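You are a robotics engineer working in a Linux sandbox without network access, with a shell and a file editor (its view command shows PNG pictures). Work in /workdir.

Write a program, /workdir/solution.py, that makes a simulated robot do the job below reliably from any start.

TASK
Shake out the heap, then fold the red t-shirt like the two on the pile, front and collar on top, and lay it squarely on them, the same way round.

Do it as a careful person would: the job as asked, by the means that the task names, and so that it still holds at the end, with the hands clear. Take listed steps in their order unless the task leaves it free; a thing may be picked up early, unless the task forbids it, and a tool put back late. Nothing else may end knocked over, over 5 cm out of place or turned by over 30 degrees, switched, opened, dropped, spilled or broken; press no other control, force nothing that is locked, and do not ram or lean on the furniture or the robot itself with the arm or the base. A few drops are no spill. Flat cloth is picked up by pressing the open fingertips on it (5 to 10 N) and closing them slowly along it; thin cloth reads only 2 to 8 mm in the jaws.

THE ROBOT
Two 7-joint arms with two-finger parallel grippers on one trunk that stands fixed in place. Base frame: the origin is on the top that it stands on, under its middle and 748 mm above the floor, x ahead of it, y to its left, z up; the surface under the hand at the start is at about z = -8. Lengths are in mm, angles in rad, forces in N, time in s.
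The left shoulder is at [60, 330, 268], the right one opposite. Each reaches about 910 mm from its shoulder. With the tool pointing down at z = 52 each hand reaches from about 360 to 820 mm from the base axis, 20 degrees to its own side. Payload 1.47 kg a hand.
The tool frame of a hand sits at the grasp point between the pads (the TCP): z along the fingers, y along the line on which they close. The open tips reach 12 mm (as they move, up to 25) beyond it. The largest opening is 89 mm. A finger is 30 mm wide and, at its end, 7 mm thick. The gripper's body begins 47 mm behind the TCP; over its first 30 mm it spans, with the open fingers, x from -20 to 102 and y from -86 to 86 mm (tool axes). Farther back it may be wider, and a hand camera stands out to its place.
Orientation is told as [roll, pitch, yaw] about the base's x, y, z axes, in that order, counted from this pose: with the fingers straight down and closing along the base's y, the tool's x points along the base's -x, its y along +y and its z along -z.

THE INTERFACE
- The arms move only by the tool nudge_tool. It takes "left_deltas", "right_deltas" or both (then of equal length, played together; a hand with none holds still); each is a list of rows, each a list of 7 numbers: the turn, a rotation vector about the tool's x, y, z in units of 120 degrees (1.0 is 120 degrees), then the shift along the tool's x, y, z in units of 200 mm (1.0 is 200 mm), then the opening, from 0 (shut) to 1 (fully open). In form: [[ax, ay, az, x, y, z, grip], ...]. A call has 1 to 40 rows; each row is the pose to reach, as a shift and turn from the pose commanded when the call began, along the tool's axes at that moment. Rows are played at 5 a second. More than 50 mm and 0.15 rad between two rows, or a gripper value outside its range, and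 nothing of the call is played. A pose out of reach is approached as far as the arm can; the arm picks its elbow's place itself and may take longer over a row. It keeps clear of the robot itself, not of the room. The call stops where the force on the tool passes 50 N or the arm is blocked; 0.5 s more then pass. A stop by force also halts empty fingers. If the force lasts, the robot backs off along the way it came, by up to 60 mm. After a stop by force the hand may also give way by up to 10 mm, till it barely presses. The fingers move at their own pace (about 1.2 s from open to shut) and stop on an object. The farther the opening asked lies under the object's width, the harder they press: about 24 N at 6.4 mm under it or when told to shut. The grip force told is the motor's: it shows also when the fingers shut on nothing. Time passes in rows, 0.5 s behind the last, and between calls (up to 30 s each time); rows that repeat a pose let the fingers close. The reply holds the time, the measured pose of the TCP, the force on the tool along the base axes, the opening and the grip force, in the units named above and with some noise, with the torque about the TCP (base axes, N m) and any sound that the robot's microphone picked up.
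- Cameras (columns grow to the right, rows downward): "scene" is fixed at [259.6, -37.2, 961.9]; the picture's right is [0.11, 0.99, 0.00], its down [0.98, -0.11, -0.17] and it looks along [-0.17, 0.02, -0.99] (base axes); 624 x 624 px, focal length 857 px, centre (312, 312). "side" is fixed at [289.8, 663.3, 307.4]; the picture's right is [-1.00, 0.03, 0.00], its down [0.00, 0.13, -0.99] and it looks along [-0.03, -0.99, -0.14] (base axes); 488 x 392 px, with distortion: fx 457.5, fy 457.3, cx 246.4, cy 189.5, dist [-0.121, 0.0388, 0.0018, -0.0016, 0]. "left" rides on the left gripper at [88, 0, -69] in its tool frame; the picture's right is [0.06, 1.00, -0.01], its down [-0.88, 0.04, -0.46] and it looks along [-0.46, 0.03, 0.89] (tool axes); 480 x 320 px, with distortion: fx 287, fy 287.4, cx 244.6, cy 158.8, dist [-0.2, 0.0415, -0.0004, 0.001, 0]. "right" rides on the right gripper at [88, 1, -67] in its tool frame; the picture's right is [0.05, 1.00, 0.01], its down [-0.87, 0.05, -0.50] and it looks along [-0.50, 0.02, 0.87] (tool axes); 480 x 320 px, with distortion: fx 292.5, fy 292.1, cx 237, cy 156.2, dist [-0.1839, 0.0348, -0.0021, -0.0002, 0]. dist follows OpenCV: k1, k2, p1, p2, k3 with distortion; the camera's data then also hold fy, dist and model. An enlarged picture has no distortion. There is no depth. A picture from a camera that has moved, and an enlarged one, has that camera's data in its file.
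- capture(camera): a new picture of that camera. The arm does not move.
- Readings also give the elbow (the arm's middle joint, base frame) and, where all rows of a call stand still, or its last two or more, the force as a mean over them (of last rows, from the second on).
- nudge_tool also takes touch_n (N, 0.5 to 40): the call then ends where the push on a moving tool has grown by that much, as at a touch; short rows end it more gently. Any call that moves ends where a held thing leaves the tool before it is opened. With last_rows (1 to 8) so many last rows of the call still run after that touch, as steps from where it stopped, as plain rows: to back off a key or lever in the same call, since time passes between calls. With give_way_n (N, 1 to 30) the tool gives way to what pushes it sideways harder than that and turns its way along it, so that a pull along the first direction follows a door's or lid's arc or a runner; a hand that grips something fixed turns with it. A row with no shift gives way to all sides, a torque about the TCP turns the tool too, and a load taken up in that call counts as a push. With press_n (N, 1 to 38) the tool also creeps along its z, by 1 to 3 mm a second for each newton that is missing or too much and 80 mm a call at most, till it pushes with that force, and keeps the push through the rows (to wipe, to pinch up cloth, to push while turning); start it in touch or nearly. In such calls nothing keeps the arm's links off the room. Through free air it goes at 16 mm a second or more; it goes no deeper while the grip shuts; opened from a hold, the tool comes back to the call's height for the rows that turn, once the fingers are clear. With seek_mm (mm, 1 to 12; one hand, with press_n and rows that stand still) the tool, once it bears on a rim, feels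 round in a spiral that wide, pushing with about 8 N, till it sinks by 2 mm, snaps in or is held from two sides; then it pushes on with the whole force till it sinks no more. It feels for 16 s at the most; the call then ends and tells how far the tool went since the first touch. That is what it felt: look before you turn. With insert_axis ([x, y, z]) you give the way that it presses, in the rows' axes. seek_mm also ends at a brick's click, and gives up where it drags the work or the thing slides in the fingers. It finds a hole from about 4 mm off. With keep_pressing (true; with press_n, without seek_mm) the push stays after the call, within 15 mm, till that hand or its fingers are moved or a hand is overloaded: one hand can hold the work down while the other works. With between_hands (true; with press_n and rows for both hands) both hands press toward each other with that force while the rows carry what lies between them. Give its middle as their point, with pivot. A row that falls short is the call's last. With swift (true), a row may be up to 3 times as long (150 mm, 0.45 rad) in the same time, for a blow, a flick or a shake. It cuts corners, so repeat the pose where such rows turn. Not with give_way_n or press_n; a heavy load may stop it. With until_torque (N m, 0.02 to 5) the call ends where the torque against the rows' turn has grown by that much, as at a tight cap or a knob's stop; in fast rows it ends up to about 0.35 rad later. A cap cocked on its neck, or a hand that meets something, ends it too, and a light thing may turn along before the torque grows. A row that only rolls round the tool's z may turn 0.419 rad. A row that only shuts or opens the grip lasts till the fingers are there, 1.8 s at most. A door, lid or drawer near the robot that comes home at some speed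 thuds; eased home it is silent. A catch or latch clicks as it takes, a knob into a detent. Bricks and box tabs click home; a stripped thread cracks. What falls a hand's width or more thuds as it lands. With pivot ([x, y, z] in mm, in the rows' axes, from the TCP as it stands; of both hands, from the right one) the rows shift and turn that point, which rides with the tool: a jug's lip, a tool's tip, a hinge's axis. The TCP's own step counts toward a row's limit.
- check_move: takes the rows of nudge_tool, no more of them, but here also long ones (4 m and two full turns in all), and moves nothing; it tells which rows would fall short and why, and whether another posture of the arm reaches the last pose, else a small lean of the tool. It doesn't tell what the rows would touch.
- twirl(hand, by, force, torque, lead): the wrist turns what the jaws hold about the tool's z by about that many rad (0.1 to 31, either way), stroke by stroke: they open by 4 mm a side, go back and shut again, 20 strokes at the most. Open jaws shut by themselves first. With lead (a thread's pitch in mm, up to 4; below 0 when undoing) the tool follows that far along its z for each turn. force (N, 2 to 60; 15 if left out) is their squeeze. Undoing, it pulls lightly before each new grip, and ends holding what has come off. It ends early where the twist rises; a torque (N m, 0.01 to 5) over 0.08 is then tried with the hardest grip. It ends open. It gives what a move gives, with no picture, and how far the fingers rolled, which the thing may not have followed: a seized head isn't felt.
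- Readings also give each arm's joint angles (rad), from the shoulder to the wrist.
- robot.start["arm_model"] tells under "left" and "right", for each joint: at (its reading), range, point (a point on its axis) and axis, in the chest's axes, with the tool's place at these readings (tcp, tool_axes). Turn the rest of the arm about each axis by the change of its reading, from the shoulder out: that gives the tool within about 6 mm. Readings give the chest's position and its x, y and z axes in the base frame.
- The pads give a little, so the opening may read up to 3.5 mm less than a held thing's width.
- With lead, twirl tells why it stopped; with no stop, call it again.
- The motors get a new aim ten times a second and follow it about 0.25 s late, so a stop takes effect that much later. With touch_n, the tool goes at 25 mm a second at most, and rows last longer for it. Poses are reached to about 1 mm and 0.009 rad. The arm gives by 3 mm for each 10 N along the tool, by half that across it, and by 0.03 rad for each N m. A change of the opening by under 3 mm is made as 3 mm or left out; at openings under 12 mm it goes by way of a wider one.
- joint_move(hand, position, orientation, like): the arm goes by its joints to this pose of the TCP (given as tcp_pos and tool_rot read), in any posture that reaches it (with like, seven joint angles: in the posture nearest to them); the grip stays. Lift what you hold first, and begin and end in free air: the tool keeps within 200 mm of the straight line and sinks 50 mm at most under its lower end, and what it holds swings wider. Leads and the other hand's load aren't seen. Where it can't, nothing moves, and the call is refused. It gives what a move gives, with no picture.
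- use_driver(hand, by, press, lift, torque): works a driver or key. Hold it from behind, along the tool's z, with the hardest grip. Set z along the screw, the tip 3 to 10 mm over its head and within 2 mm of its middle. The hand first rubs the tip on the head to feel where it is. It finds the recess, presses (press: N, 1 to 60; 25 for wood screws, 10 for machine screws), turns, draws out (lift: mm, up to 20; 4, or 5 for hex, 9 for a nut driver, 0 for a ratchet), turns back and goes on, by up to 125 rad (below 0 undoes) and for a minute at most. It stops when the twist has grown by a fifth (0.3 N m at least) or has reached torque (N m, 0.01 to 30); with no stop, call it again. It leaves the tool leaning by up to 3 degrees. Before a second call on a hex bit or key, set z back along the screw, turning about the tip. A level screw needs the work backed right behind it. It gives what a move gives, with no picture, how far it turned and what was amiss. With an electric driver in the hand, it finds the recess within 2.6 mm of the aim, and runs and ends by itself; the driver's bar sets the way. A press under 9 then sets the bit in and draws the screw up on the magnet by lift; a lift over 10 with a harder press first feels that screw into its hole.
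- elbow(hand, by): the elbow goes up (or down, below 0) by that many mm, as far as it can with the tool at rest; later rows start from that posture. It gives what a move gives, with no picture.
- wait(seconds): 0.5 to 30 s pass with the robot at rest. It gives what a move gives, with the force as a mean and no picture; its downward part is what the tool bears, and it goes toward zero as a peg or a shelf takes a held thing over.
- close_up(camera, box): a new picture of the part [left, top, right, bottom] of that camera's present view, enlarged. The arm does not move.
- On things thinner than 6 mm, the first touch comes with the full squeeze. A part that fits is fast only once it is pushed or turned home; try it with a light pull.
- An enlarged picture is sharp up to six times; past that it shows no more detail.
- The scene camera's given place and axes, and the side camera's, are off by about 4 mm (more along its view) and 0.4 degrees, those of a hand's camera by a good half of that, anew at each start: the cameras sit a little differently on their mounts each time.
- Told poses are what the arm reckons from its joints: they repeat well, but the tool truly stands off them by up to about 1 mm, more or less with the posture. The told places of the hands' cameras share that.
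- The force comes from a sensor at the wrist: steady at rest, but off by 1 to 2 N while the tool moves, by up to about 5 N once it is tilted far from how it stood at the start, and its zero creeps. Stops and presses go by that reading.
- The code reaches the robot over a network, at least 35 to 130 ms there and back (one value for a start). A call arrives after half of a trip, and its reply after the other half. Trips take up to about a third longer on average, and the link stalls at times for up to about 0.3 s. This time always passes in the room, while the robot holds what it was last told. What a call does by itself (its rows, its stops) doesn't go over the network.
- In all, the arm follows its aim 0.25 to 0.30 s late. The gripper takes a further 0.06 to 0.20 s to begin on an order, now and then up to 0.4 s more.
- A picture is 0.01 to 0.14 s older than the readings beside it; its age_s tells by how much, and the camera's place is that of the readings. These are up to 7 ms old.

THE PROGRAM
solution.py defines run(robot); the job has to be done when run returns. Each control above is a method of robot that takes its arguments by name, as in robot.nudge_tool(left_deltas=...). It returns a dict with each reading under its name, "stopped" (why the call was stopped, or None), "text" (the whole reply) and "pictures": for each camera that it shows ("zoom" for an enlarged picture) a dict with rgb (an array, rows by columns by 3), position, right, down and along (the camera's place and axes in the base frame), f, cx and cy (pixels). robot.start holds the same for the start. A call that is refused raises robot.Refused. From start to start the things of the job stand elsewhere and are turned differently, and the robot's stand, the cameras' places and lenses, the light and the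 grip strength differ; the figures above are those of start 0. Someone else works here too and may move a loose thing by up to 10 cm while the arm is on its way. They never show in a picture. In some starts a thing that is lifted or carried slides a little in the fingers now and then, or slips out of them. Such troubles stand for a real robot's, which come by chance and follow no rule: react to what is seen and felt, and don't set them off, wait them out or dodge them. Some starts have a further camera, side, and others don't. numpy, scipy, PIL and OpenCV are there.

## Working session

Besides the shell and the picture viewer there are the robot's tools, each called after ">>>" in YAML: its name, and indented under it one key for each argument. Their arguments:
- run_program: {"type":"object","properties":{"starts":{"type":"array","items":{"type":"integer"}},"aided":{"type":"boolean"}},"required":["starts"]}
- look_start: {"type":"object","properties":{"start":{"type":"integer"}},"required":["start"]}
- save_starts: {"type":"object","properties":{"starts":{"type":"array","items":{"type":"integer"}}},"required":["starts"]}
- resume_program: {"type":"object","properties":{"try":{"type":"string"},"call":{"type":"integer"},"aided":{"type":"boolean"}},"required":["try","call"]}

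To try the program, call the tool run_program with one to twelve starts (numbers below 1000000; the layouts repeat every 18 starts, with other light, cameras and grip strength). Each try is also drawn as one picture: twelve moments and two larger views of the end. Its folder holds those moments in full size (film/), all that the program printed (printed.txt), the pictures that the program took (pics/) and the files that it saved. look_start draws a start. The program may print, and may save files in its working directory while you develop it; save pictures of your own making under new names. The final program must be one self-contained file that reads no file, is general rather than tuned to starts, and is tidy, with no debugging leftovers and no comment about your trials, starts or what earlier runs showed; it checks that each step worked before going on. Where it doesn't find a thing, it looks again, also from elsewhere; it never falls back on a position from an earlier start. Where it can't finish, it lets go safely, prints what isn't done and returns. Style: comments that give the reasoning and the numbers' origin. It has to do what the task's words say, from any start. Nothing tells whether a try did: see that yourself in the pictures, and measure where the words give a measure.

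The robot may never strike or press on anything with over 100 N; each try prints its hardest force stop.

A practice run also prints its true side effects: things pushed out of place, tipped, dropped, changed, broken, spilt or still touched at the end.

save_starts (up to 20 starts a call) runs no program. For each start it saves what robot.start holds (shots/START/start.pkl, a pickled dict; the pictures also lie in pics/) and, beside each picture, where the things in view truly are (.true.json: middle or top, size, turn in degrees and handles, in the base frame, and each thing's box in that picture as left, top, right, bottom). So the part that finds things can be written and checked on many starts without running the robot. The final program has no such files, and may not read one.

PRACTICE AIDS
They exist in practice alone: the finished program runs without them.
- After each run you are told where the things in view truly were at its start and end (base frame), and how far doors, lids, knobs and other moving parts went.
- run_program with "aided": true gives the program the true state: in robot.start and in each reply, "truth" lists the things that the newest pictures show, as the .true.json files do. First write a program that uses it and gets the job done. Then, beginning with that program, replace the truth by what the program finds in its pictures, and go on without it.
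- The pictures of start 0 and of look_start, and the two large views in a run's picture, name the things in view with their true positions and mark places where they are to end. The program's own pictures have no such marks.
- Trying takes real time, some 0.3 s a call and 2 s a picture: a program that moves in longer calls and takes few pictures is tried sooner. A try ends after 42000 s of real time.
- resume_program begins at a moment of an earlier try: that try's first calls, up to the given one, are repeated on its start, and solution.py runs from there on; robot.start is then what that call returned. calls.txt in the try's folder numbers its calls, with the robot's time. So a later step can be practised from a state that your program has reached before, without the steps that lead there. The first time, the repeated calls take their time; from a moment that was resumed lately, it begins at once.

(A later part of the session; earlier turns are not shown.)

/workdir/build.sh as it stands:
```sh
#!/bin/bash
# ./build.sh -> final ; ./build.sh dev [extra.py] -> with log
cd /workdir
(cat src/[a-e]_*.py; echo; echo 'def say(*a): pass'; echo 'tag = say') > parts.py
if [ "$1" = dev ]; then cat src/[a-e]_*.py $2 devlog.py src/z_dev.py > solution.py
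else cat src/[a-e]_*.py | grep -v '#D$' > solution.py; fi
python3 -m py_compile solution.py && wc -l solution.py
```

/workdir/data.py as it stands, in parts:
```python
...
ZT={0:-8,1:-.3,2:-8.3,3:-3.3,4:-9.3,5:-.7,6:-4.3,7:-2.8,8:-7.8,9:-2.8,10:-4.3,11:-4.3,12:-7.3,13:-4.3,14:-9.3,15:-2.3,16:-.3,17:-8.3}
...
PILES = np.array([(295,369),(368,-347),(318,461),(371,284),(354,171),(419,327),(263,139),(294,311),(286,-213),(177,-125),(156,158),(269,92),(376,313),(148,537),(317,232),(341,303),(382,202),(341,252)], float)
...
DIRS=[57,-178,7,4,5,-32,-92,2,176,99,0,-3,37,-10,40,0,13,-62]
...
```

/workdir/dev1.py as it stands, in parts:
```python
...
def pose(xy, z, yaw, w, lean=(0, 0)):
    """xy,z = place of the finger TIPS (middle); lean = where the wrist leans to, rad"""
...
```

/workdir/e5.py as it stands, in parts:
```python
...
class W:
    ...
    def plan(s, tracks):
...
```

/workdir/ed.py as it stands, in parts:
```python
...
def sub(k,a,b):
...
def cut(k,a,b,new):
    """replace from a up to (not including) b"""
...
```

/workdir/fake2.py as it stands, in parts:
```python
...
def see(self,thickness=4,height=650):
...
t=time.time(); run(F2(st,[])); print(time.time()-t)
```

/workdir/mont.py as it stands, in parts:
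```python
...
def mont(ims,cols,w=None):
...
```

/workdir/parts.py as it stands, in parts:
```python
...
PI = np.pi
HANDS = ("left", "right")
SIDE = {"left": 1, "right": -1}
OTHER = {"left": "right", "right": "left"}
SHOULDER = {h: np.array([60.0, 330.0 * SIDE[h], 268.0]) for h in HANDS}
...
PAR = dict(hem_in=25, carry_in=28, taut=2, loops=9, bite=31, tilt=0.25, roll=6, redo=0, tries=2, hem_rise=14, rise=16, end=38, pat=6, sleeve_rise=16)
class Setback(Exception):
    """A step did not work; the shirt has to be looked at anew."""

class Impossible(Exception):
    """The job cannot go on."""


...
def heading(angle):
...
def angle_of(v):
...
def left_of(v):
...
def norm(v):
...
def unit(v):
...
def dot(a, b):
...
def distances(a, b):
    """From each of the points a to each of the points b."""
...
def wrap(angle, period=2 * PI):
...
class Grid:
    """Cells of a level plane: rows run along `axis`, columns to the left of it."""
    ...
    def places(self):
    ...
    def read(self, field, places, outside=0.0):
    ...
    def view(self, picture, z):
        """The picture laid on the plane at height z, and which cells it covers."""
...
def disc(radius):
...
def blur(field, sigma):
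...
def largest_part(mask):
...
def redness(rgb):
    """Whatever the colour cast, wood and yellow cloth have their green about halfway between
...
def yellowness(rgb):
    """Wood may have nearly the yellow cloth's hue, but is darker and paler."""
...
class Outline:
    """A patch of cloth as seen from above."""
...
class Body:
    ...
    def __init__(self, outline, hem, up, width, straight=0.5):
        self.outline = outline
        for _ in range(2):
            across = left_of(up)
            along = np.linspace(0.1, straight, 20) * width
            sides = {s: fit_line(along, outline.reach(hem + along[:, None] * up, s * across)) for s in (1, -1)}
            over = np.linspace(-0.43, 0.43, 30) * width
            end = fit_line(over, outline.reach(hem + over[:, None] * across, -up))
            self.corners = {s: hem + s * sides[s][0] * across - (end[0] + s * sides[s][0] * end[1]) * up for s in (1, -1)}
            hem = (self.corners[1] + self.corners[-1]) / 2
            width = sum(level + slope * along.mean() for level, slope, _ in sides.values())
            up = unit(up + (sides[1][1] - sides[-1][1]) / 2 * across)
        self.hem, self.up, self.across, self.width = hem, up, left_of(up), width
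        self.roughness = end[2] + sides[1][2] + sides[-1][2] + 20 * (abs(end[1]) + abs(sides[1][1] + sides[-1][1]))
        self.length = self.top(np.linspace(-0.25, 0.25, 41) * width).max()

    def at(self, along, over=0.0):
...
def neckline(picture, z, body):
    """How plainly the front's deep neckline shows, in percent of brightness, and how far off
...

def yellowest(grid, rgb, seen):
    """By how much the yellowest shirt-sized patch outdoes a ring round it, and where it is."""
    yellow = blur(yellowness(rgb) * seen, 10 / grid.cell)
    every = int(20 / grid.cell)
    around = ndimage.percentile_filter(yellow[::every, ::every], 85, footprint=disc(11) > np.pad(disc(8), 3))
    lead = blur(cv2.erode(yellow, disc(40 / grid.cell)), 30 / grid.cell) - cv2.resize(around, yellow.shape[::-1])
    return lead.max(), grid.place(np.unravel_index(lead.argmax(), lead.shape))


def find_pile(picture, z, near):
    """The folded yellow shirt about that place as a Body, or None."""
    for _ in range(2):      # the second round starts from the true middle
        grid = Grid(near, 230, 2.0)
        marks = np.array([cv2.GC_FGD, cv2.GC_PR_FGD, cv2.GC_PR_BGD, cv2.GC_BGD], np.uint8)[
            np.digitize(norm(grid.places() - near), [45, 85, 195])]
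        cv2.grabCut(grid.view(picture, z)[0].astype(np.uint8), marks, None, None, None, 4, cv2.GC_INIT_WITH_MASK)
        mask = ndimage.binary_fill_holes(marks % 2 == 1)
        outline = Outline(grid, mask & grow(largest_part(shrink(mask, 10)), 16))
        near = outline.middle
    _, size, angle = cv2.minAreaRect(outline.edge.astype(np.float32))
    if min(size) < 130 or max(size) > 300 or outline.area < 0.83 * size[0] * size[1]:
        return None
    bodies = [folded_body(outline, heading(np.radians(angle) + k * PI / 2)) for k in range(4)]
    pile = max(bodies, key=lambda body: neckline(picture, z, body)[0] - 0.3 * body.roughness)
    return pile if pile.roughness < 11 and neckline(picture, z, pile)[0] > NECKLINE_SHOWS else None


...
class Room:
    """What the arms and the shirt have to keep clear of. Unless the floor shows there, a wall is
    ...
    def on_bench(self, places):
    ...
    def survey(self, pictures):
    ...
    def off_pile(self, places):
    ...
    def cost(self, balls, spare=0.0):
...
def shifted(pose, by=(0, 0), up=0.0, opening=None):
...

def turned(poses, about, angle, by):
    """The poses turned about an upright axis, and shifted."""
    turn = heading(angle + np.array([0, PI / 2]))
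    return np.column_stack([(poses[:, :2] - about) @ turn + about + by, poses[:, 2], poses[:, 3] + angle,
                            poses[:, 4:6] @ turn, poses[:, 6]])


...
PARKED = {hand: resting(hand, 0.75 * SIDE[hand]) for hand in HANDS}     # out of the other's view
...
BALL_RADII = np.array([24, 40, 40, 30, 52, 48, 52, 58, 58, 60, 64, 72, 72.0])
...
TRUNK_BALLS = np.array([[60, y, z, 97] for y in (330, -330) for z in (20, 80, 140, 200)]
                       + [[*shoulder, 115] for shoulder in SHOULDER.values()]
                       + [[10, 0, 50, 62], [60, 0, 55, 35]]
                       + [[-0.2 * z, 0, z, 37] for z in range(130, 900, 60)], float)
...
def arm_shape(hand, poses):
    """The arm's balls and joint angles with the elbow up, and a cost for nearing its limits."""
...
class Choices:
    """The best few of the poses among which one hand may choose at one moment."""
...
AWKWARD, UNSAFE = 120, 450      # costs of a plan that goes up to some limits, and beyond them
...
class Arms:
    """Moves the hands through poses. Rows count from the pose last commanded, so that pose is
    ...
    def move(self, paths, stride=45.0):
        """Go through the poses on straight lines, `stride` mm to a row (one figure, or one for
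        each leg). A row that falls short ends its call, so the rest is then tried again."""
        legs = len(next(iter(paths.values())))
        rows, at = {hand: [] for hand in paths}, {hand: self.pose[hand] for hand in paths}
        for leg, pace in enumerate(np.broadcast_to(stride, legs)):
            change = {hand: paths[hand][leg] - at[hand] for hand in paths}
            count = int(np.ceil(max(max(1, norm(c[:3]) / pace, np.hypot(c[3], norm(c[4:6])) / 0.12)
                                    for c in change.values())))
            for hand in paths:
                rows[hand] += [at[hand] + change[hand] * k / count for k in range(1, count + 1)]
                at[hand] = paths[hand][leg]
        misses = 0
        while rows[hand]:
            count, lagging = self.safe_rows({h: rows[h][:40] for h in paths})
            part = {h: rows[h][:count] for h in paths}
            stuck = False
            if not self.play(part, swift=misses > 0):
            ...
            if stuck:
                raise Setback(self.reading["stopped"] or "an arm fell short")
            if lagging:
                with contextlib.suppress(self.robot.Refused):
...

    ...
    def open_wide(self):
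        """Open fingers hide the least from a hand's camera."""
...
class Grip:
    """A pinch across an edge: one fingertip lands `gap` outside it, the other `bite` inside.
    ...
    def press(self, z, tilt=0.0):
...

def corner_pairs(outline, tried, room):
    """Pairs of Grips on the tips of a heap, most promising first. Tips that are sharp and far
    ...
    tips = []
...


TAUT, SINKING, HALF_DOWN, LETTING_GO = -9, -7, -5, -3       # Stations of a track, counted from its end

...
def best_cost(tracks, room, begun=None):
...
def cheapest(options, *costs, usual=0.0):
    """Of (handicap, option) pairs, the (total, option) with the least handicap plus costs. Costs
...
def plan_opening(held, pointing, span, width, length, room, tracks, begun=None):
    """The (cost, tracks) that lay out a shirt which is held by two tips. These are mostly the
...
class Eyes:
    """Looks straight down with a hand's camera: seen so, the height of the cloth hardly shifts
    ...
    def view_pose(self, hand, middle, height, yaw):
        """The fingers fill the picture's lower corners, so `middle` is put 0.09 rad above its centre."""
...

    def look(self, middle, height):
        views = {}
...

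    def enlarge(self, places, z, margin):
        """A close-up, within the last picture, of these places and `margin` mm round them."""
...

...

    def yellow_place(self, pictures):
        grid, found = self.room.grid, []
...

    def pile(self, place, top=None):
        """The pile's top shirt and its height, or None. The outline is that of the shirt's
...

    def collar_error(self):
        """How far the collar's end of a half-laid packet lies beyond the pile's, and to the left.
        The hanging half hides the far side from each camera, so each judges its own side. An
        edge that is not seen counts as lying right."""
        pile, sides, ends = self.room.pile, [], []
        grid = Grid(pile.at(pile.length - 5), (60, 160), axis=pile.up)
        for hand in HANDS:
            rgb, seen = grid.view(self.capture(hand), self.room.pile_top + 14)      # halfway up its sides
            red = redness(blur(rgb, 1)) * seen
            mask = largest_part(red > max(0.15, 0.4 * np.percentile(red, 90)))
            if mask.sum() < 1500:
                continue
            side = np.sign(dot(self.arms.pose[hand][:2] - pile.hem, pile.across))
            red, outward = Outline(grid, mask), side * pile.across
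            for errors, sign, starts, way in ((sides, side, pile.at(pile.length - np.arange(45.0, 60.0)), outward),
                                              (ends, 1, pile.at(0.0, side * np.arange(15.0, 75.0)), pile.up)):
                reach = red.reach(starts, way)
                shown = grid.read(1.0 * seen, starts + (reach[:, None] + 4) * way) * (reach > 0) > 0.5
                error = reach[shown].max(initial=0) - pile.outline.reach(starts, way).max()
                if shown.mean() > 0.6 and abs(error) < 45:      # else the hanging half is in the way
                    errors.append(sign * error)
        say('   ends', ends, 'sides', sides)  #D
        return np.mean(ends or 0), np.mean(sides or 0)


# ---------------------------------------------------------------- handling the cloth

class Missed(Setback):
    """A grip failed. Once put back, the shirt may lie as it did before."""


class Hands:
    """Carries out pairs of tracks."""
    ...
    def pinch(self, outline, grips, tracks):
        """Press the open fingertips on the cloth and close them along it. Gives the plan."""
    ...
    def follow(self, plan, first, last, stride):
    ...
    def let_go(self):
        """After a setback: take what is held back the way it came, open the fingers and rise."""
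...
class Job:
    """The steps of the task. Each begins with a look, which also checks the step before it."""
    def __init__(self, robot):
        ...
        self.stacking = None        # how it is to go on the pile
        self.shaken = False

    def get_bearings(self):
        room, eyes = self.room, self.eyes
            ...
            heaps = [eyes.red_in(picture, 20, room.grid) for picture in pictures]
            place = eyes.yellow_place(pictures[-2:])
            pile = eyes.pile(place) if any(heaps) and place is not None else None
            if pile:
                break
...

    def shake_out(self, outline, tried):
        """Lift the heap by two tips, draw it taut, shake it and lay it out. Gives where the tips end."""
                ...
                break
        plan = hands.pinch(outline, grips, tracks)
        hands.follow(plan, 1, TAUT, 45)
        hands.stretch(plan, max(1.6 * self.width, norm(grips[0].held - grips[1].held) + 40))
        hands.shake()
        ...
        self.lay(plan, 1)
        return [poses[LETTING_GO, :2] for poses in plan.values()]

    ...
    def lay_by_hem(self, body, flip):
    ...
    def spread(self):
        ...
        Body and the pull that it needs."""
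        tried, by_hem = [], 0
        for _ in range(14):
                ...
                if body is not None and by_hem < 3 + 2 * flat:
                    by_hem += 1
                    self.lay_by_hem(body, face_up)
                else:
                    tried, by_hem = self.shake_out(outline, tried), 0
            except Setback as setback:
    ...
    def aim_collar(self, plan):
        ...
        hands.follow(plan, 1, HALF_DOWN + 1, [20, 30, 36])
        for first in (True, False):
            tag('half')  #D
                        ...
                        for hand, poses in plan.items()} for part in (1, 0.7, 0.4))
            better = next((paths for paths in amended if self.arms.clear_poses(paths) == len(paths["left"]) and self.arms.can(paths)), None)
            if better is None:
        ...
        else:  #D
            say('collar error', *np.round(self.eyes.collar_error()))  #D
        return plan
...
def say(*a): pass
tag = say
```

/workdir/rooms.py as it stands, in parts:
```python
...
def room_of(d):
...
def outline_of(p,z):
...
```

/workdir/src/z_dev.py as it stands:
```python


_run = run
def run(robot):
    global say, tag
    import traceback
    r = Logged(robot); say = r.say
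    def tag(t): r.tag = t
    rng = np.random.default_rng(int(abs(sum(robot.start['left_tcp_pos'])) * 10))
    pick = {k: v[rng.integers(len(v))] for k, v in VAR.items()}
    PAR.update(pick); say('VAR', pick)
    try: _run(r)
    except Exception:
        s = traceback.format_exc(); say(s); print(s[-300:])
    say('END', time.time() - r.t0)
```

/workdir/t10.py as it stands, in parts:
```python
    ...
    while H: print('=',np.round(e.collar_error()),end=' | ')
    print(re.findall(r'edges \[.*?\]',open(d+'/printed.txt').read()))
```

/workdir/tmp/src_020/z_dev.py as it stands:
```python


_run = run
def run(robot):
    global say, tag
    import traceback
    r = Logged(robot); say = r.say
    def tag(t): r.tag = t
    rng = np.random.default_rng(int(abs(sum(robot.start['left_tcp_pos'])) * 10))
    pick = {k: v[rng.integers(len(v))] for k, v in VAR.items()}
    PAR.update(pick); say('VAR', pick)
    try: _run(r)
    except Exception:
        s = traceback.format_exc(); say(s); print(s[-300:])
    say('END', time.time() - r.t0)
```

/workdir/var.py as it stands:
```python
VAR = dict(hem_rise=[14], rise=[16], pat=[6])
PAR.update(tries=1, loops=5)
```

View /workdir/tmp/a.png

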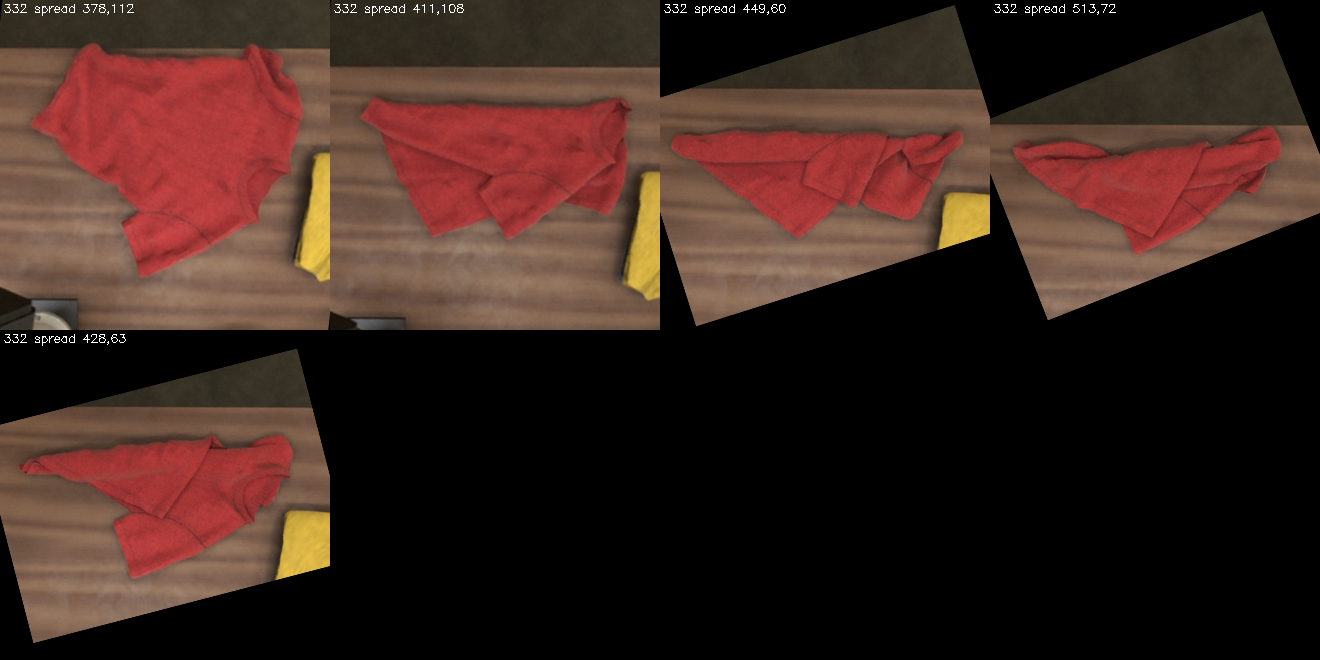

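```bash
cd /workdir && cat > t11.py <<'E'
from rooms import *
from fake import Fake
np.set_printoptions(precision=1,suppress=True,linewidth=200)
def why(hand,pose,room,spare=0):
    balls,j,c=arm_shape(hand,pose[None]); b=balls[0]
    gaps=distances(b[:9],TRUNK_BALLS[:,:3])-TRUNK_BALLS[:,3]-BALL_RADII[:9,None]; k=np.unravel_index(gaps.argmin(),gaps.shape)
    return f'{hand} {pose} strain {c[0]:.0f} room {room.cost(balls,spare)[0]:.0f} gap {gaps.min():.0f} {k} stretch {norm(b[7]-SHOULDER[hand]):.0f} out {norm((b[7]-SHOULDER[hand])[:2]):.0f} j {j[0]}'
if __name__=='__main__':
  for n in (333,334):
    P=pickle.load(open(f'runs/020_start{n}/pics.pkl','rb')); r=Room(); r.survey(P[2:4])
    st=pickle.load(open(f'shots/{n%18}/start.pkl','rb'))
    class R:
        start=st
        def capture(s,camera): return {'pictures':st['pictures']}
    a=Arms(R(),r); e=Eyes(R(),a,r); pl=e.yellow_place(P[2:4]); print(n,pl,r.depth,r.walled)
    for hand in HANDS:
        way=pl-SHOULDER[hand][:2]
        options = list(itertools.product((0, 50, 100), angle_of(way) + np.arange(0.3, 6, 0.25)))
        poses = np.array([e.view_pose(hand, pl, 500 - lower, yaw) for lower, yaw in options])
        c=Choices(hand,poses,0,r,30); print(c.cost[:3]); print(why(hand,c.poses[0],r,30))
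    for h in HANDS: print(why(h,e.view_pose(h, np.array([375, 210 * SIDE[h]]), 700, PI),Room())); print(why(h,a.pose[h],Room(),25))
E
python3 t11.py; grep -h "route" runs/019_start315/log.txt | head -5;  grep -h "swing" runs/019_start315/log.txt | head -5 | cut -c1-150
```

```text
333 [-130.  380.] 619.9999999999999 False
[3.5 3.8 4.1]
left [-92.3 440.8 375.5   7.2   0.4   0.4  88.8] strain 1 room 2 gap 81 (np.int64(2), np.int64(8)) stretch 380 out 152 j [-1.7 -0.8 -0.   2.3 -0.6  2.   2.2]
[1.9 2.2 4.3]
right [-70.7 326.7 381.8   5.6   0.4  -0.3  88.8] strain 1 room 1 gap 44 (np.int64(0), np.int64(8)) stretch 616 out 520 j [ 1.6  0.5  0.   1.   0.4  1.3 -0.9]
left [285.9 201.8 575.5   3.1  -0.6   0.1  88.8] strain 209 room 0 gap 269 (np.int64(7), np.int64(22)) stretch 498 out 67 j [ 1.  -0.8 -0.   1.8 -0.5  1.7  0.8]
left [346.4 381.5 347.4   6.3   0.   -0.   88.8] strain 8 room 1 gap 115 (np.int64(3), np.int64(8)) stretch 401 out 215 j [-0.2 -0.6 -0.   2.2 -0.   1.5  3. ]
right [ 277.5 -203.5  581.8    3.1   -0.5   -0.1   88.8] strain 136 room 0 gap 276 (np.int64(0), np.int64(9)) stretch 523 out 73 j [ 0.9 -0.7 -0.   1.7 -0.4  1.8  0.7]
right [491.3  45.4 253.5   6.3   0.    0.   88.8] strain 0 room 1824 gap 306 (np.int64(3), np.int64(8)) stretch 553 out 496 j [ 0.7  0.3  0.   1.5  0.   1.3 -2.4]
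334 [-130. -368.] 559.9999999999999 True
[ 384.3  926.7 1007.1]
left [ -62.1 -322.3  376.9    0.5    0.5    0.2   88.8] strain 2 room 382 gap 35 (np.int64(0), np.int64(9)) stretch 627 out 534 j [ 1.6  0.6  0.   0.9  0.5  1.5 -1.1]
[ 646.8 1028.5 1781.6]
right [ -63.7 -411.3  376.5   -0.6    0.5   -0.3   88.8] strain 9 room 638 gap 53 (np.int64(0), np.int64(9)) stretch 362 out 95 j [-1.5 -1.  -0.   2.4 -0.6  2.1  2. ]
left [275.9 199.5 576.9   3.1  -0.5   0.1  88.8] strain 123 room 0 gap 272 (np.int64(0), np.int64(8)) stretch 517 out 75 j [ 1.  -0.7 -0.   1.7 -0.4  1.8  0.8]
left [316.9 -49.  356.4   0.   -0.   -0.   88.8] strain 0 room 0 gap 224 (np.int64(3), np.int64(9)) stretch 516 out 382 j [ 1.  -0.1  0.   1.7 -0.   1.5 -2.2]
right [ 278.  -215.2  576.5    3.1   -0.6    0.    88.8] strain 166 room 0 gap 266 (np.int64(0), np.int64(9)) stretch 510 out 70 j [ 1.1 -0.8 -0.   1.7 -0.5  1.8  0.8]
right [ 357.4 -450.1  304.9    0.     0.     0.    88.8] strain 1 room 0 gap 124 (np.int64(3), np.int64(9)) stretch 385 out 246 j [-0.4 -0.5 -0.   2.3 -0.   1.4  2.8]
   route left [4, 7, 7, 7, 10]
   route right [4, 7, 7, 10, 84]
   route right [3, 6, 6, 6, 9]
   route left [7, 8, 9, 10, 4090]
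   route right [4, 7, 7, 7, 10]
[3s t=3.5] swing<reach<overviews<get_bearings<work  | l [265 214 598] F[0.3, 0.0, -0.2] w88.8 el[-21 459 524] j7 0.8
[6s t=7.8] swing<reach<overviews<get_bearings<work  | r [ 273 -206  597] F[0.0, -0.3, -1.1] w88.8 el[ -40 -464  515] j7 0.8
[10s t=11.4] swing<reach<look<pile<get_bearings<work  | r [ 241 -500  405] F[-0.5, 0.0, 0.0] w88.8 el[  -4 -275  553] j7 0.0
[12s t=13.5] swing<reach<look<pile<get_bearings<work  | l [308 331 405] F[0.2, 0.0, -0.3] w88.8 el[-24 330 554] j7 0.0
[14s t=16.7] swing<reach<look<pile<get_bearings<work  | l [-63 466 398] F[0.3, 0.2, -0.2] w88.8 el[ 79 162 513] j7 2.1
```

```bash
cd /workdir && cat > t12.py <<'E'
from rooms import *
from mont import mont
ims=[]
for n in (333,334):
    P=pickle.load(open(f'runs/020_start{n}/pics.pkl','rb')); ims+=[P[k]['rgb'][:,:,::-1].copy() for k in (2,3)]
cv2.imwrite('tmp/a.png',mont(ims,2))
E
python3 t12.py
```

```text
(no output)
```

View /workdir/tmp/a.png

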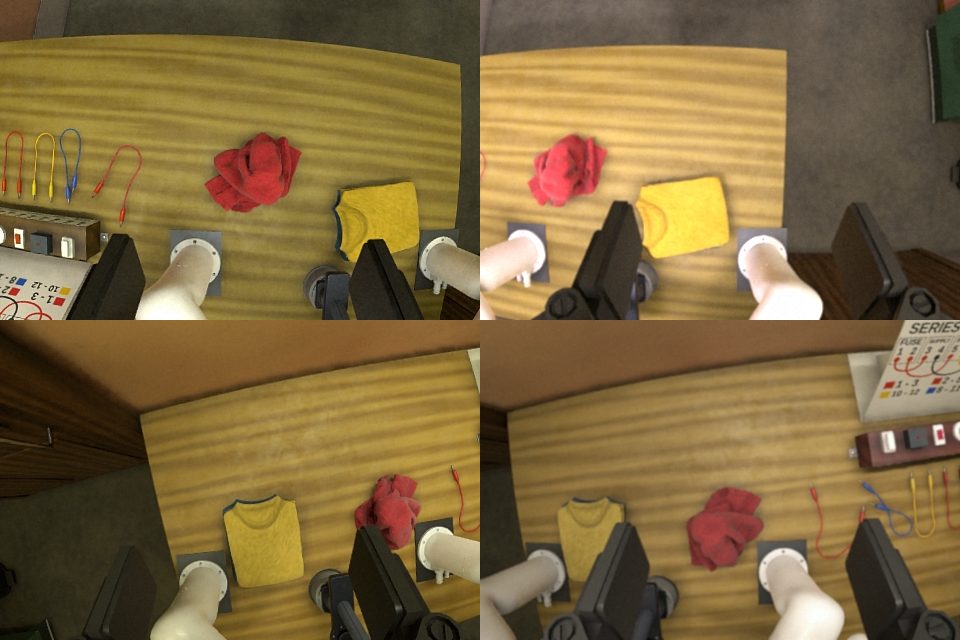

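```bash
cd /workdir && cat > collect.py <<'E'
# gather overview / pile pictures of all logged runs -> tmp/ov.pkl
import pickle,glob,numpy as np
from data import D,ZT,PILES,DIRS
out={}
for d in sorted(glob.glob('runs/01[23]_start*')):
    try: o=pickle.load(open(d+'/out.pkl','rb'))
    except Exception: continue
    n=int(d.split('start')[1]); out[n]=dict(ov=[o['survey_left'],o['survey_right']],pile=[o[k] for k in ('pileZ','pile2Z') if k in o])
for d in sorted(glob.glob('runs/01[4-9]_start*')+glob.glob('runs/0[2-9]?_start*')):
    try: P=pickle.load(open(d+'/pics.pkl','rb')); n=int(d.split('start')[1])
    except Exception: continue
    ov=[p for p in P if 'overviews' in p.get('who','')][:2]
    if len(ov)==2: out[n]=dict(ov=ov,pile=[p for p in P if p['who'].startswith('enlarge<pile<get')])
for v in out.values():
    for p in v['ov']+v['pile']: p.pop('truth',None)
pickle.dump(out,open('tmp/ov.pkl','wb')); print(len(out))
E
python3 collect.py; cat > t13.py <<'E'
from parts import *; import pickle; from data import ZT,PILES,DIRS
O=pickle.load(open('tmp/ov.pkl','rb')); R=Room(); g=R.grid
def yl(grid,rgb,seen):
    yellow = blur(np.maximum(yellowness(rgb),0) * seen, 10 / grid.cell)
    every = int(20 / grid.cell)
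    around = ndimage.percentile_filter(yellow[::every, ::every], 85, footprint=disc(11) > np.pad(disc(8), 3))
    return blur(cv2.erode(yellow, disc(40 / grid.cell)), 30 / grid.cell) - cv2.resize(around, yellow.shape[::-1])
res=[]
for n,o in O.items():
    L=np.max([yl(g,*g.view(p,30)) for p in o['ov']],0); near=norm(g.places()-PILES[n%18])
    res.append((round(L[near<50].max()),round(L[(near>150)&(g.places()[...,0]<560)].max()),n))
print(sorted(res)[:25])
E
OMP_NUM_THREADS=1 python3 t13.py
```

```text
89
[(-32, 2, 13), (13, 1, 314), (14, 15, 315), (15, 1, 10), (16, 14, 64), (16, 28, 334), (22, 3, 44), (23, 0, 330), (24, 17, 316), (26, 6, 102), (26, 7, 38), (32, 1, 77), (33, 0, 41), (34, 2, 101), (36, 0, 80), (36, 9, 73), (38, 7, 19), (38, 23, 26), (38, 23, 313), (39, 4, 237), (40, 0, 22), (40, 0, 53), (40, 2, 336), (44, 0, 29), (44, 0, 37)]
```

```bash
cd /workdir && cat > t14.py <<'E'
from parts import *; import pickle,sys; from data import ZT,PILES,DIRS; from mont import mont
from multiprocessing import Pool
O=pickle.load(open('tmp/ov.pkl','rb'))
def f(n):
    o=O[n]; k=n%18; out=[]
    for p in (o['pile'][-2:] or [o['ov'][0 if PILES[k][1]>0 else 1]]):
        b=find_pile(p,ZT[k]+27,PILES[k]+[15,-15])
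        if b is None: out.append((n,None)); continue
        out.append((n,np.round(b.outline.middle-PILES[k]).tolist(),round(np.degrees(wrap(angle_of(b.up)-np.radians(DIRS[k])))),round(b.width),round(b.length),round(b.roughness,1),round(neckline(p,ZT[k]+27,b)[0],1)))
    return out
if __name__=='__main__':
    R=sum(Pool(2).map(f,list(O)),[]); print(len(R))
    for r in R:
        if r[1] is None or abs(r[2])>5 or abs(r[3]-178)>9 or abs(r[4]-218)>9 or r[5]>8.5 or r[6]<3 or max(map(abs,r[1]))>10: print(r)
E
OMP_NUM_THREADS=1 timeout 550 python3 t14.py
```

```text
176
(25, None)
(61, None)
```

```bash
cd /workdir && grep -H -E "Trying|Starting|not folded" runs/0{14,15,16,17,18,19,20}_*/printed.txt | sed 's/runs\///; s/\/printed.txt//' | cut -c1-150; grep -h "drift" runs/0{14,15,16,17,18,19,20}_*/log.txt | sort | uniq -c | sort -rn | head; for n in 324 325 326 330 331 335 336 338 341; do echo $n $(grep -E "^body" runs/020_start$n/log.txt | awk '{print $(NF-1),$NF}' | tr '\n' ';') $(grep -E "^(spreading|folding|collar error|tuck)" runs/020_start$n/log.txt | sed 's/array//g; s/\.[0-9]\{3,\}//g' | tr -s ' ' | tr '\n' ';'); done
```

```text
014_start37:Starting over: stopped in row 3 (right hand): the arm was blocked (upper arm on something outside); the commanded pose is now the measured
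014_start37:The red shirt is not folded and on the pile: the shirt could not be folded.
014_start40:Trying again: an arm fell short.
014_start42:Trying again: a pinch came up empty.
014_start42:Trying again: a pinch came up empty.
014_start42:Trying again: an arm fell short.
014_start42:Trying again: a pinch came up empty.
014_start43:Trying again: an arm fell short.
014_start44:Starting over: stopped in row 7 (left hand): the arm was blocked (upper arm on something outside); the commanded pose is now the measured 
014_start44:The red shirt is not folded and on the pile: the shirt could not be folded.
014_start45:Trying again: stopped in row 9 (left hand): the arm was blocked (upper arm on something outside); the commanded pose is now the measured o
014_start45:Trying again: stopped in row 11 (left hand): the arm was blocked (forearm on something outside); the commanded pose is now the measured on
014_start45:Trying again: stopped in row 12 (left hand): the arm was blocked (forearm on something outside); the commanded pose is now the measured on
014_start45:Trying again: stopped in row 12 (left hand): the arm was blocked (forearm on something outside); the commanded pose is now the measured on
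014_start45:Trying again: an arm fell short.
014_start45:Trying again: an arm fell short.
014_start45:Trying again: stopped in row 9 (left hand): the arm was blocked (forearm on something outside); the commanded pose is now the measured one
014_start45:Trying again: stopped in row 9 (left hand): the arm was blocked (forearm on something outside); the commanded pose is now the measured one
014_start45:Trying again: an arm fell short.
014_start45:Trying again: stopped in row 11 (left hand): the arm was blocked (forearm on something outside); the commanded pose is now the measured on
014_start45:Trying again: stopped in row 11 (left hand): the arm was blocked (forearm on something outside); the commanded pose is now the measured on
014_start45:Trying again: stopped in row 12 (left hand): the arm was blocked (forearm on something outside); the commanded pose is now the measured on
014_start45:The red shirt is not folded and on the pile: the shirt would not lie flat.
014_start47:Starting over: stopped in row 5 (right hand): the force on the tool passed its limit at 50 N (the readings are from after the stop); the c
014_start47:The red shirt is not folded and on the pile: the shirt could not be folded.
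014_start48:Trying again: an arm fell short.
016_start63:Starting over: stopped in row 2 (left hand): the arm was blocked (arm near the other arm); the commanded pose is now the measured one.
016_start63:The red shirt is not folded and on the pile: stopped in row 2 (left hand): the force on the tool passed its limit at 59 N (the readings ar
017_start78:Starting over: a fold did not lie as it should.
017_start78:The red shirt is not folded and on the pile: the shirt could not be folded.
018_start101:Starting over: the arms cannot do that where the shirt lies.
018_start101:Starting over: the arms cannot do that where the shirt lies.
018_start101:The red shirt is not folded and on the pile: the shirt could not be folded.
018_start102:Starting over: forced.
018_start102:The red shirt is not folded and on the pile: the shirt would not lie flat.
018_start104:Starting over: its edges are not on the pile's.
018_start237:Starting over: forced.
018_start237:The red shirt is not folded and on the pile: the shirt would not lie flat.
018_start73:Starting over: forced.
018_start80:Trying again: the arms cannot do that where the shirt lies.
018_start80:Trying again: the arms cannot do that where the shirt lies.
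018_start80:Trying again: the arms cannot do that where the shirt lies.
018_start80:Trying again: the arms cannot do that where the shirt lies.
018_start80:Trying again: the arms cannot do that where the shirt lies.
018_start80:Trying again: the arms cannot do that where the shirt lies.
018_start80:Trying again: the arms cannot do that where the shirt lies.
018_start80:Trying again: the arms cannot do that where the shirt lies.
018_start80:The red shirt is not folded and on the pile: the shirt would not lie flat.
018_start82:Trying again: the shirt slipped out of the fingers.
018_start82:Starting over: a fold did not lie as it should.
018_start82:Starting over: stopped (left hand): the force on the tool passed its limit at 60 N (the readings are from after the stop); the commanded p
018_start82:The red shirt is not folded and on the pile: the shirt could not be folded.
018_start94:Starting over: forced.
018_start94:Trying again: a pinch came up empty.
018_start94:Starting over: the arms cannot do that where the shirt lies.
018_start94:The red shirt is not folded and on the pile: the shirt could not be folded.
019_start314:Starting over: stopped in row 3 (right hand): the held thing left the tool; the commanded pose is now the measured one.
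019_start314:The red shirt is not folded and on the pile: the shirt could not be folded.
019_start315:Starting over: a fold did not lie as it should.
019_start315:The red shirt is not folded and on the pile: the shirt could not be folded.
019_start316:Trying again: an arm fell short.
019_start316:Trying again: the arms cannot do that where the shirt lies.
019_start316:The red shirt is not folded and on the pile: the shirt would not lie flat.
020_start332:The red shirt is not folded and on the pile: the shirt would not lie flat.
020_start333:The red shirt is not folded and on the pile: an arm fell short.
020_start334:The red shirt is not folded and on the pile: an arm fell short.
020_start335:Trying again: a pinch came up empty.
    354 drift [0. 0.]
    231 drift [ 0. -0.]
    208 drift [-0.  0.]
    156 drift [-0. -0.]
     39 pile drift [0. 0.]
     36 pile drift [-0.  0.]
     28 pile drift [-0. -0.]
     15 pile drift [ 0. -0.]
      1 drift [ 12. -18.]
324 False False;False False;True False; spreading False 109 (([390. , 156.21]), ([-0., -1.]), 0);folding cost 85 0;collar error 8 4;
325 False False;False False;True False; spreading False 76 (([145.76, 10. ]), ([1., 0.]), 0);folding cost 50 0;tuck 320 107 4;collar error 21 -10;collar error 20 -2;
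326 False False;False False;True False; spreading False 89 (([570.98, 67.2 ]), ([-0.98, -0.17]), 0);folding cost 88 0;collar error 14 -4;
330 False False;False False;True False; spreading False 186 (([578.1 , 57.24]), ([-0.5 , -0.87]), 30);folding cost 118 0;collar error 26 -18;collar error 27 6;
331 False False;False False;True False; spreading False 90 (([603.89, 7.72]), ([-0.98, -0.17]), 0);folding cost 85 0;collar error 27 -5;collar error 6 0;
335 False False;False False;True False; spreading False 227 (([507.03, -79.99]), ([-0.17, -0.98]), 30);folding cost 228 80;tuck 401 -104 4;tuck 399 -102 4;collar error 10 -5;
336 False False;False False;True False; spreading False 82 (([571.95, 17.37]), ([-0.98, -0.17]), 0);folding cost 83 0;collar error 28 -2;collar error 16 -1;
338 False False;False False;True False; spreading False 103 (([564.68, 16.63]), ([-0.87, -0.5 ]), 0);folding cost 89 0;collar error 29 4;collar error 18 -2;
341 False False;False False;True False; spreading False 105 (([546.39, 7.61]), ([-0.87, -0.5 ]), 0);folding cost 82 0;collar error 34 -4;collar error 26 2;
```

```bash
cd /workdir && cat ed.py && cat > p1.py <<'E'
from ed import *
# ---- pile search
cut('b','def yellowest(','def find_pile(','''def yellow_lead(grid, rgb, seen):
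    """By how much a shirt-sized patch at each cell is yellower than a ring round it."""
    yellow = blur(np.maximum(yellowness(rgb), 0) * seen, 10 / grid.cell)
    every = int(20 / grid.cell)
    around = ndimage.percentile_filter(yellow[::every, ::every], 85, footprint=disc(11) > np.pad(disc(8), 3))
    return blur(cv2.erode(yellow, disc(40 / grid.cell)), 30 / grid.cell) - cv2.resize(around, yellow.shape[::-1])


''')
cut('e','    def yellow_place(','    def pile(self','''    def yellow_places(self, pictures):
        """Where the pile may be, likeliest first. The grain of wood leads by a few grey levels."""
        grid, places = self.room.grid, self.room.grid.places()
        shown = [grid.view(picture, self.room.level + 30) for picture in pictures]
        lead = np.max([yellow_lead(grid, rgb, seen & self.room.on_bench(places)) for rgb, seen in shown], 0)
        lead[places[..., 0] < 50] = 0       # behind the robot's feet
        for _ in range(3):
            if lead.max() > 6:
                place = places.reshape(-1, 2)[lead.argmax()]
                lead[norm(places - place) < 150] = 0
                yield place

''')
sub('e','''            place = eyes.yellow_place(pictures[-2:])
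            pile = eyes.pile(place) if any(heaps) and place is not None else None
''','''            pile = any(heaps) and next(filter(None, map(eyes.pile, eyes.yellow_places(pictures[-2:]))), None)
''')
cut('e','    def look(self','    def enlarge(','''    def views(self, hand, middle, height):
        way = middle - SHOULDER[hand][:2]
        options = np.array(list(itertools.product((0, 50, 100), angle_of(way) + np.arange(0.3, 6, 0.25))))
        poses = np.array([self.view_pose(hand, middle, height - lower, yaw) for lower, yaw in options])
        return Choices(hand, poses, options[:, 0] / 15 + norm(way) / 200, self.room, spare=30)

    def look(self, middle, height):
        """A picture from over that place, or from as near to it as an arm safely gets."""
        for place in np.linspace(middle, (300, 0), 6):
            views = {hand: self.views(hand, place, height) for hand in HANDS}
            hand = min(HANDS, key=lambda h: views[h].cost[0])
            if views[hand].cost[0] < AWKWARD:
                break
        self.arms.open_wide()
        self.arms.reach({hand: views[hand].poses[0], OTHER[hand]: PARKED[OTHER[hand]]})
        return self.capture(hand)

''')
# ---- collar: only sideways
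cut('e','    def collar_error(','# ---------------------------------------------------------------- handling the cloth','''    def collar_error(self):
        """How far the collar's end of a half-laid packet lies to the left of the pile's. The
        hanging half hides the far side from each camera, so each judges its own side. An edge
        that is not seen counts as lying right."""
        pile, errors = self.room.pile, []
        grid = Grid(pile.at(pile.length - 5), (60, 160), axis=pile.up)
        starts = pile.at(pile.length - np.arange(45.0, 60.0))       # just under the shoulders
        for hand in HANDS:
            rgb, seen = grid.view(self.capture(hand), self.room.pile_top + 14)      # halfway up its sides
            red = redness(blur(rgb, 1)) * seen
            mask = largest_part(red > max(0.15, 0.4 * np.percentile(red, 90)))
            if mask.sum() < 1500:
                continue
            side = np.sign(dot(self.arms.pose[hand][:2] - pile.hem, pile.across))
            outward = side * pile.across
            reach = Outline(grid, mask).reach(starts, outward)
            shown = grid.read(1.0 * seen, starts + (reach[:, None] + 4) * outward) * (reach > 0) > 0.5
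            error = reach[shown].max(initial=0) - pile.outline.reach(starts, outward).max()
            if shown.mean() > 0.6 and abs(error) < 45:      # else the hanging half is in the way
                errors.append(side * error)
        say('   sides', errors)  #D
        return np.mean(errors or 0)


''')
cut('e','        for first in (True, False):','            better = next(','''        for _ in range(2):
            tag('half')  #D
            aside = self.eyes.collar_error()
            say('collar error', round(aside))  #D
            if abs(aside) < 8:
                break
            fold = np.mean([poses[LETTING_GO, :2] for poses in plan.values()], 0)
            amended = ({hand: turned(poses, fold, -part * aside / (0.7 * pile.length)) for hand, poses in plan.items()}
                       for part in (1, 0.7, 0.4))
''')
sub('e',"say('collar error', *np.round(self.eyes.collar_error()))","say('collar error', round(self.eyes.collar_error()))")
sub('c','''def turned(poses, about, angle, by):
    """The poses turned about an upright axis, and shifted."""''','''def turned(poses, about, angle):
    """The poses turned about an upright axis."""''')
sub('c','@ turn + about + by,','@ turn + about,')
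# ---- tips
cut('d','def corner_pairs(','TAUT, SINKING,','''def find_tips(outline, room):
    """(place, direction, bluntness) of each tip that can be pinched. A square corner has a
    bluntness of 0.25. A pinch on the pile would take the yellow shirt along."""
    hull = cv2.convexHull(outline.edge.astype(np.float32))
    cloth = outline.grid.place(np.argwhere(outline.mask))
    tips = []
    for tip in cv2.approxPolyDP(hull, 4, True)[:, 0].astype(float):
        near = cloth[norm(cloth - tip) < 35]
        if room.off_pile(near.mean(0)) > 20:
            tips.append((tip, unit(tip - near.mean(0)), max(len(near) * outline.grid.cell ** 2 / (PI * 35 ** 2), 0.25)))
    return tips


def tip_pairs(tips, ends, width, chance):
    """Pairs of tips, most promising first. In a heap, tips that are sharp and far apart are
    likely to be the shirt's own corners. Once it has hung from two `ends` (the newer one first),
    the tip that hung lowest is sure to be one. With one of those ends it should span the hem,
    or the sleeves, which are 1.5 times as wide. Some `chance` keeps this from going in circles."""
    def demerit(pair):
        (a, _, blunt_a), (b, _, blunt_b) = pair
        if ends is None:
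            return 200 * (blunt_a + blunt_b) - norm(a - b)
        depth = abs(dot(a - ends[0], left_of(unit(ends[1] - ends[0]))))
        misfit = abs(norm(a - b) - np.array([0.95, 1.42]) * width).min()      # a pinched end stays rumpled
        return (200 * (blunt_a + blunt_b) - 2 * depth + (np.maximum(norm(ends - b), 50) + (0, 20)).min()
                + min(misfit, 80) + chance.uniform(0, 30))

    pairs = (itertools.combinations if ends is None else itertools.permutations)(tips, 2)
    return sorted((pair for pair in pairs if norm(pair[0][0] - pair[1][0]) > 150), key=demerit)


def tip_grips(pair, bite):
    """Ways (handicap, Grips) to pinch two tips. Aslant, a hand can lean away from the trunk."""
    return [(15 * abs(np.array(slants)).sum(), [Grip(tip, heading(angle_of(out) + slant), bite, 0)
                                                for (tip, out, _), slant in zip(pair, slants)])
            for slants in itertools.product((0, 0.5, -0.5), repeat=2)]


''')
cut('e','    def shake_out(','        plan = hands.pinch(outline, grips, tracks)','''    def shake_out(self, outline, ends):
        """Lift the shirt by two tips, draw it taut, shake it and lay it out. Gives where they end."""
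        def opening(grips):
            return plan_opening([g.held for g in grips], grips[0].out + grips[1].out, 1.3 * self.width,
                                self.width, self.length, room, functools.partial(lay_tracks, grips))

        room, hands = self.room, self.hands
        pairs = tip_pairs(find_tips(outline, room), ends, self.width, self.chance)[:8]
        if not pairs:
            raise Impossible("the shirt has no two tips that can be taken")
        # A tip of a heap may be curled up and needs a long bite; a short one takes fewer layers.
        ways = [(AWKWARD * rank + handicap, grips) for rank, pair in enumerate(pairs)
                for handicap, grips in tip_grips(pair, 42 if ends is None else 32)]
        grips = cheapest(ways, lambda grips: best_cost([[grip.press(room.level)] for grip in grips], room),
                         lambda grips: opening(grips)[0], usual=30)[1]
        tracks = opening(grips)[1]
        say('tips', [g.held for g in grips])  #D
''')
sub('e','''        hands.follow(plan, 1, TAUT, 45)
        hands.stretch''','''        order = sorted(HANDS, key=lambda hand: norm(plan[hand][0, :2] - grips[0].middle))
        hands.follow(plan, 1, TAUT, 45)
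        hands.stretch''')
sub('e',"return [poses[LETTING_GO, :2] for poses in plan.values()]","return np.array([plan[hand][LETTING_GO, :2] for hand in order])")
sub('e',"tried, by_hem = [], 0","ends, by_hem = None, 0")
sub('e',"tried, by_hem = self.shake_out(outline, tried), 0","ends, by_hem = self.shake_out(outline, ends), 0")
sub('e',"        self.shaken = False\n","        self.shaken = False\n        self.chance = np.random.default_rng(0)\n")
E
python3 p1.py && ./build.sh dev var.py
```

```text
import glob
def F(k): return glob.glob(f'/workdir/src/{k}_*.py')[0]
def sub(k,a,b):
    f=F(k); s=open(f).read(); assert s.count(a)==1,(f,a,s.count(a)); open(f,'w').write(s.replace(a,b))
def cut(k,a,b,new):
    """replace from a up to (not including) b"""
    f=F(k); s=open(f).read(); assert s.count(a)==1,(f,a,s.count(a)); i=s.index(a); j=s.index(b,i+1) if b else len(s); open(f,'w').write(s[:i]+new+s[j:])
1915 solution.py
```

```bash
cd /workdir && cat > p2.py <<'E'
from ed import *
sub('e','''                    by_hem += 1
                    self.lay_by_hem(body, face_up)''','''                    ends, by_hem = None, by_hem + 1
                    self.lay_by_hem(body, face_up)''')
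sub('a','''class Impossible(Exception):''','''class Missed(Setback):
    """A grip failed. Once put back, the shirt may lie as it did before."""


class Impossible(Exception):''')
cut('e','class Missed(Setback):','class Hands:','')
sub('c','''                raise Setback(self.reading["stopped"] or "an arm fell short")
''','''                reason = self.reading["stopped"] or "an arm fell short"
                raise (Missed if "left the tool" in reason else Setback)(reason)
''')
E
python3 p2.py; python3 -c "
from data import PILES; import numpy as np; print([np.round(PILES[k]).astype(int).tolist() for k in range(18)])" > tmp/piles.txt; cat > scr.py <<E
VAR = dict(hem_rise=[14])
PAR.update(tries=1, loops=7)
PILES = $(cat tmp/piles.txt)
_spread = Job.spread
def spread(self):
    layout = int(norm(np.array(PILES) - self.room.pile.outline.middle).argmin())
    if layout in (8, 9, 10): return _spread(self)
    mode = layout % 3; say('SCRAMBLE', mode); hands = self.hands; arms = self.arms
    global tip_pairs
    tp = tip_pairs
    if mode != 0: tip_pairs = lambda *a: tp(*a)[3 + layout % 4:]
    def stretch(plan, most):
        hs = HANDS if mode == 2 else HANDS[layout % 2:][:1]
        if mode == 2: arms.move({h: [shifted(arms.pose[h], up=-120)] for h in hs})
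        arms.move({h: [shifted(arms.pose[h], opening=30)] for h in hs}); arms.trail = [{**t, **{h: shifted(t[h], opening=30) for h in hs}} for t in arms.trail]
        raise Missed('scramble')
    hands.stretch = stretch
    tag('scramble')
    try: self.shake_out(self.see(), None)
    except Setback as s: hands.let_go()
    del hands.stretch; tip_pairs = tp
    _spread(self); raise Impossible('FLAT OK')
Job.spread = spread
E
./build.sh dev scr.py; OMP_NUM_THREADS=1 timeout 500 python3 fake2.py 2>&1 | grep -v route | cut -c1-160 | tail -40
```

```text
1937 solution.py
drift [0. 0.]
neckline 1.5674539854927452 30
body (array([602.1, -58.5]), array([-1., -0.]), np.float64(320.8333333333333), np.float64(441.5), np.float64(3.0471822320659525), np.float64(-2.0), array([357.5
folding cost 81.92231737152382 0
expect 320.8333333333333 441.5 got [601.9 -58.7] [-1. -0.] 321.28571428571433 441.5 2.6738569919320647 73.13009756980915
plan 12
drift [0. 0.]
drift [0. 0.]
expect 253.41666666666666 441.5 got [602.1 -25.2] [-1.  0.] 251.08333333333334 441.5 2.0607677256969947 71.03355132699646
plan 5
drift [0. 0.]
drift [0. 0.]
expect 186.0 441.5 got [602.2 -60.3] [-1. -0.] 193.76470588235293 438.5 2.9103815887476845 2.0224426354068514
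plan 29
drift [0. 0.]
drift [0. 0.]
expect 186.0 222.5 got [380.9 -63. ] [-1. -0.] 195.0 214.5 3.1069031916827816 3.3999943281874323
plan 26
drift [0. 0.]
drift [0. 0.]
pile drift [0. 0.]
pile drift [0. 0.]
   sides []
Traceback (most recent call last):
  File "/workdir/fake2.py", line 30, in <module>
    t=time.time(); run(F2(st,[])); print(time.time()-t)
                   ~~~^^^^^^^^^^^
  File "/workdir/parts.py", line 1866, in run
    fault = job.work()
  File "/workdir/parts.py", line 1843, in work
    self.persist(self.stack, body.up)
    ~~~~~~~~~~~~^^^^^^^^^^^^^^^^^^^^^
  File "/workdir/parts.py", line 1628, in persist
    return step(*arguments)
  File "/workdir/parts.py", line 1783, in stack
    plan = self.aim_collar(plan)
  File "/workdir/parts.py", line 1797, in aim_collar
    say('collar error', round(aside))  #D
                        ~~~~~^^^^^^^
TypeError: type tuple doesn't define __round__ method
```

```bash
cd /workdir && cat > t15.py <<'E'
from rooms import *; import time
np.set_printoptions(precision=0,suppress=True,linewidth=200)
r,S=room_of('runs/020_start332'); ch=np.random.default_rng(0)
ends=[None,[[534,280],[534,-60]],[[504,308],[504,-108]],[[504,308],[504,-108]],[[504,308],[504,-108]],[[504,308],[504,-108]]]
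for p,e in zip(S,ends):
    o=outline_of(p,r.level+4); t=time.time(); e=e and np.array(e,float)
    pairs=tip_pairs(find_tips(o,r),e,320,ch)[:8]; print([np.array([a[0],b[0]]).ravel() for a,b in pairs[:3]])
    def opening(grips): return plan_opening([g.held for g in grips], grips[0].out + grips[1].out, 416,320,430, r, functools.partial(lay_tracks, grips))
    ways = [(AWKWARD * rank + handicap, grips) for rank, pair in enumerate(pairs) for handicap, grips in tip_grips(pair, 42)]
    c,g=cheapest(ways, lambda grips: best_cost([[grip.press(r.level)] for grip in grips], r),lambda grips: opening(grips)[0], usual=30)
    print('  ',round(c),[x.middle for x in g],round(time.time()-t))
E
OMP_NUM_THREADS=1 timeout 500 python3 t15.py
```

```text
[array([254.,  45., 166., 277.]), array([289.,  86., 166., 277.]), array([103., 221., 254.,  45.])]
   492 [array([245.,  64.]), array([224., 236.])] 407
[array([184., 157., 573., -86.]), array([184., 143., 590., -45.]), array([184., 157., 590., -45.])]
   39 [array([201., 146.]), array([559., -70.])] 10
[array([ 284.,   80.,  529., -113.]), array([ 284.,   80.,  509., -133.]), array([284.,  80., 500., 344.])]
   29 [array([305.,  79.]), array([ 509., -105.])] 2
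[array([322., 106., 503., 321.]), array([322., 106., 484., 332.]), array([322., 106., 474., 326.])]
   32 [array([343., 108.]), array([486., 309.])] 1
[array([357., 101., 545., 321.]), array([357., 101., 537., 322.]), array([357., 101., 554., 309.])]
   30 [array([378.,  97.]), array([535., 303.])] 0
[array([286., 124., 482., 321.]), array([284., 115., 476., 321.]), array([284., 115., 482., 321.])]
   29 [array([303., 112.]), array([478., 300.])] 2
```

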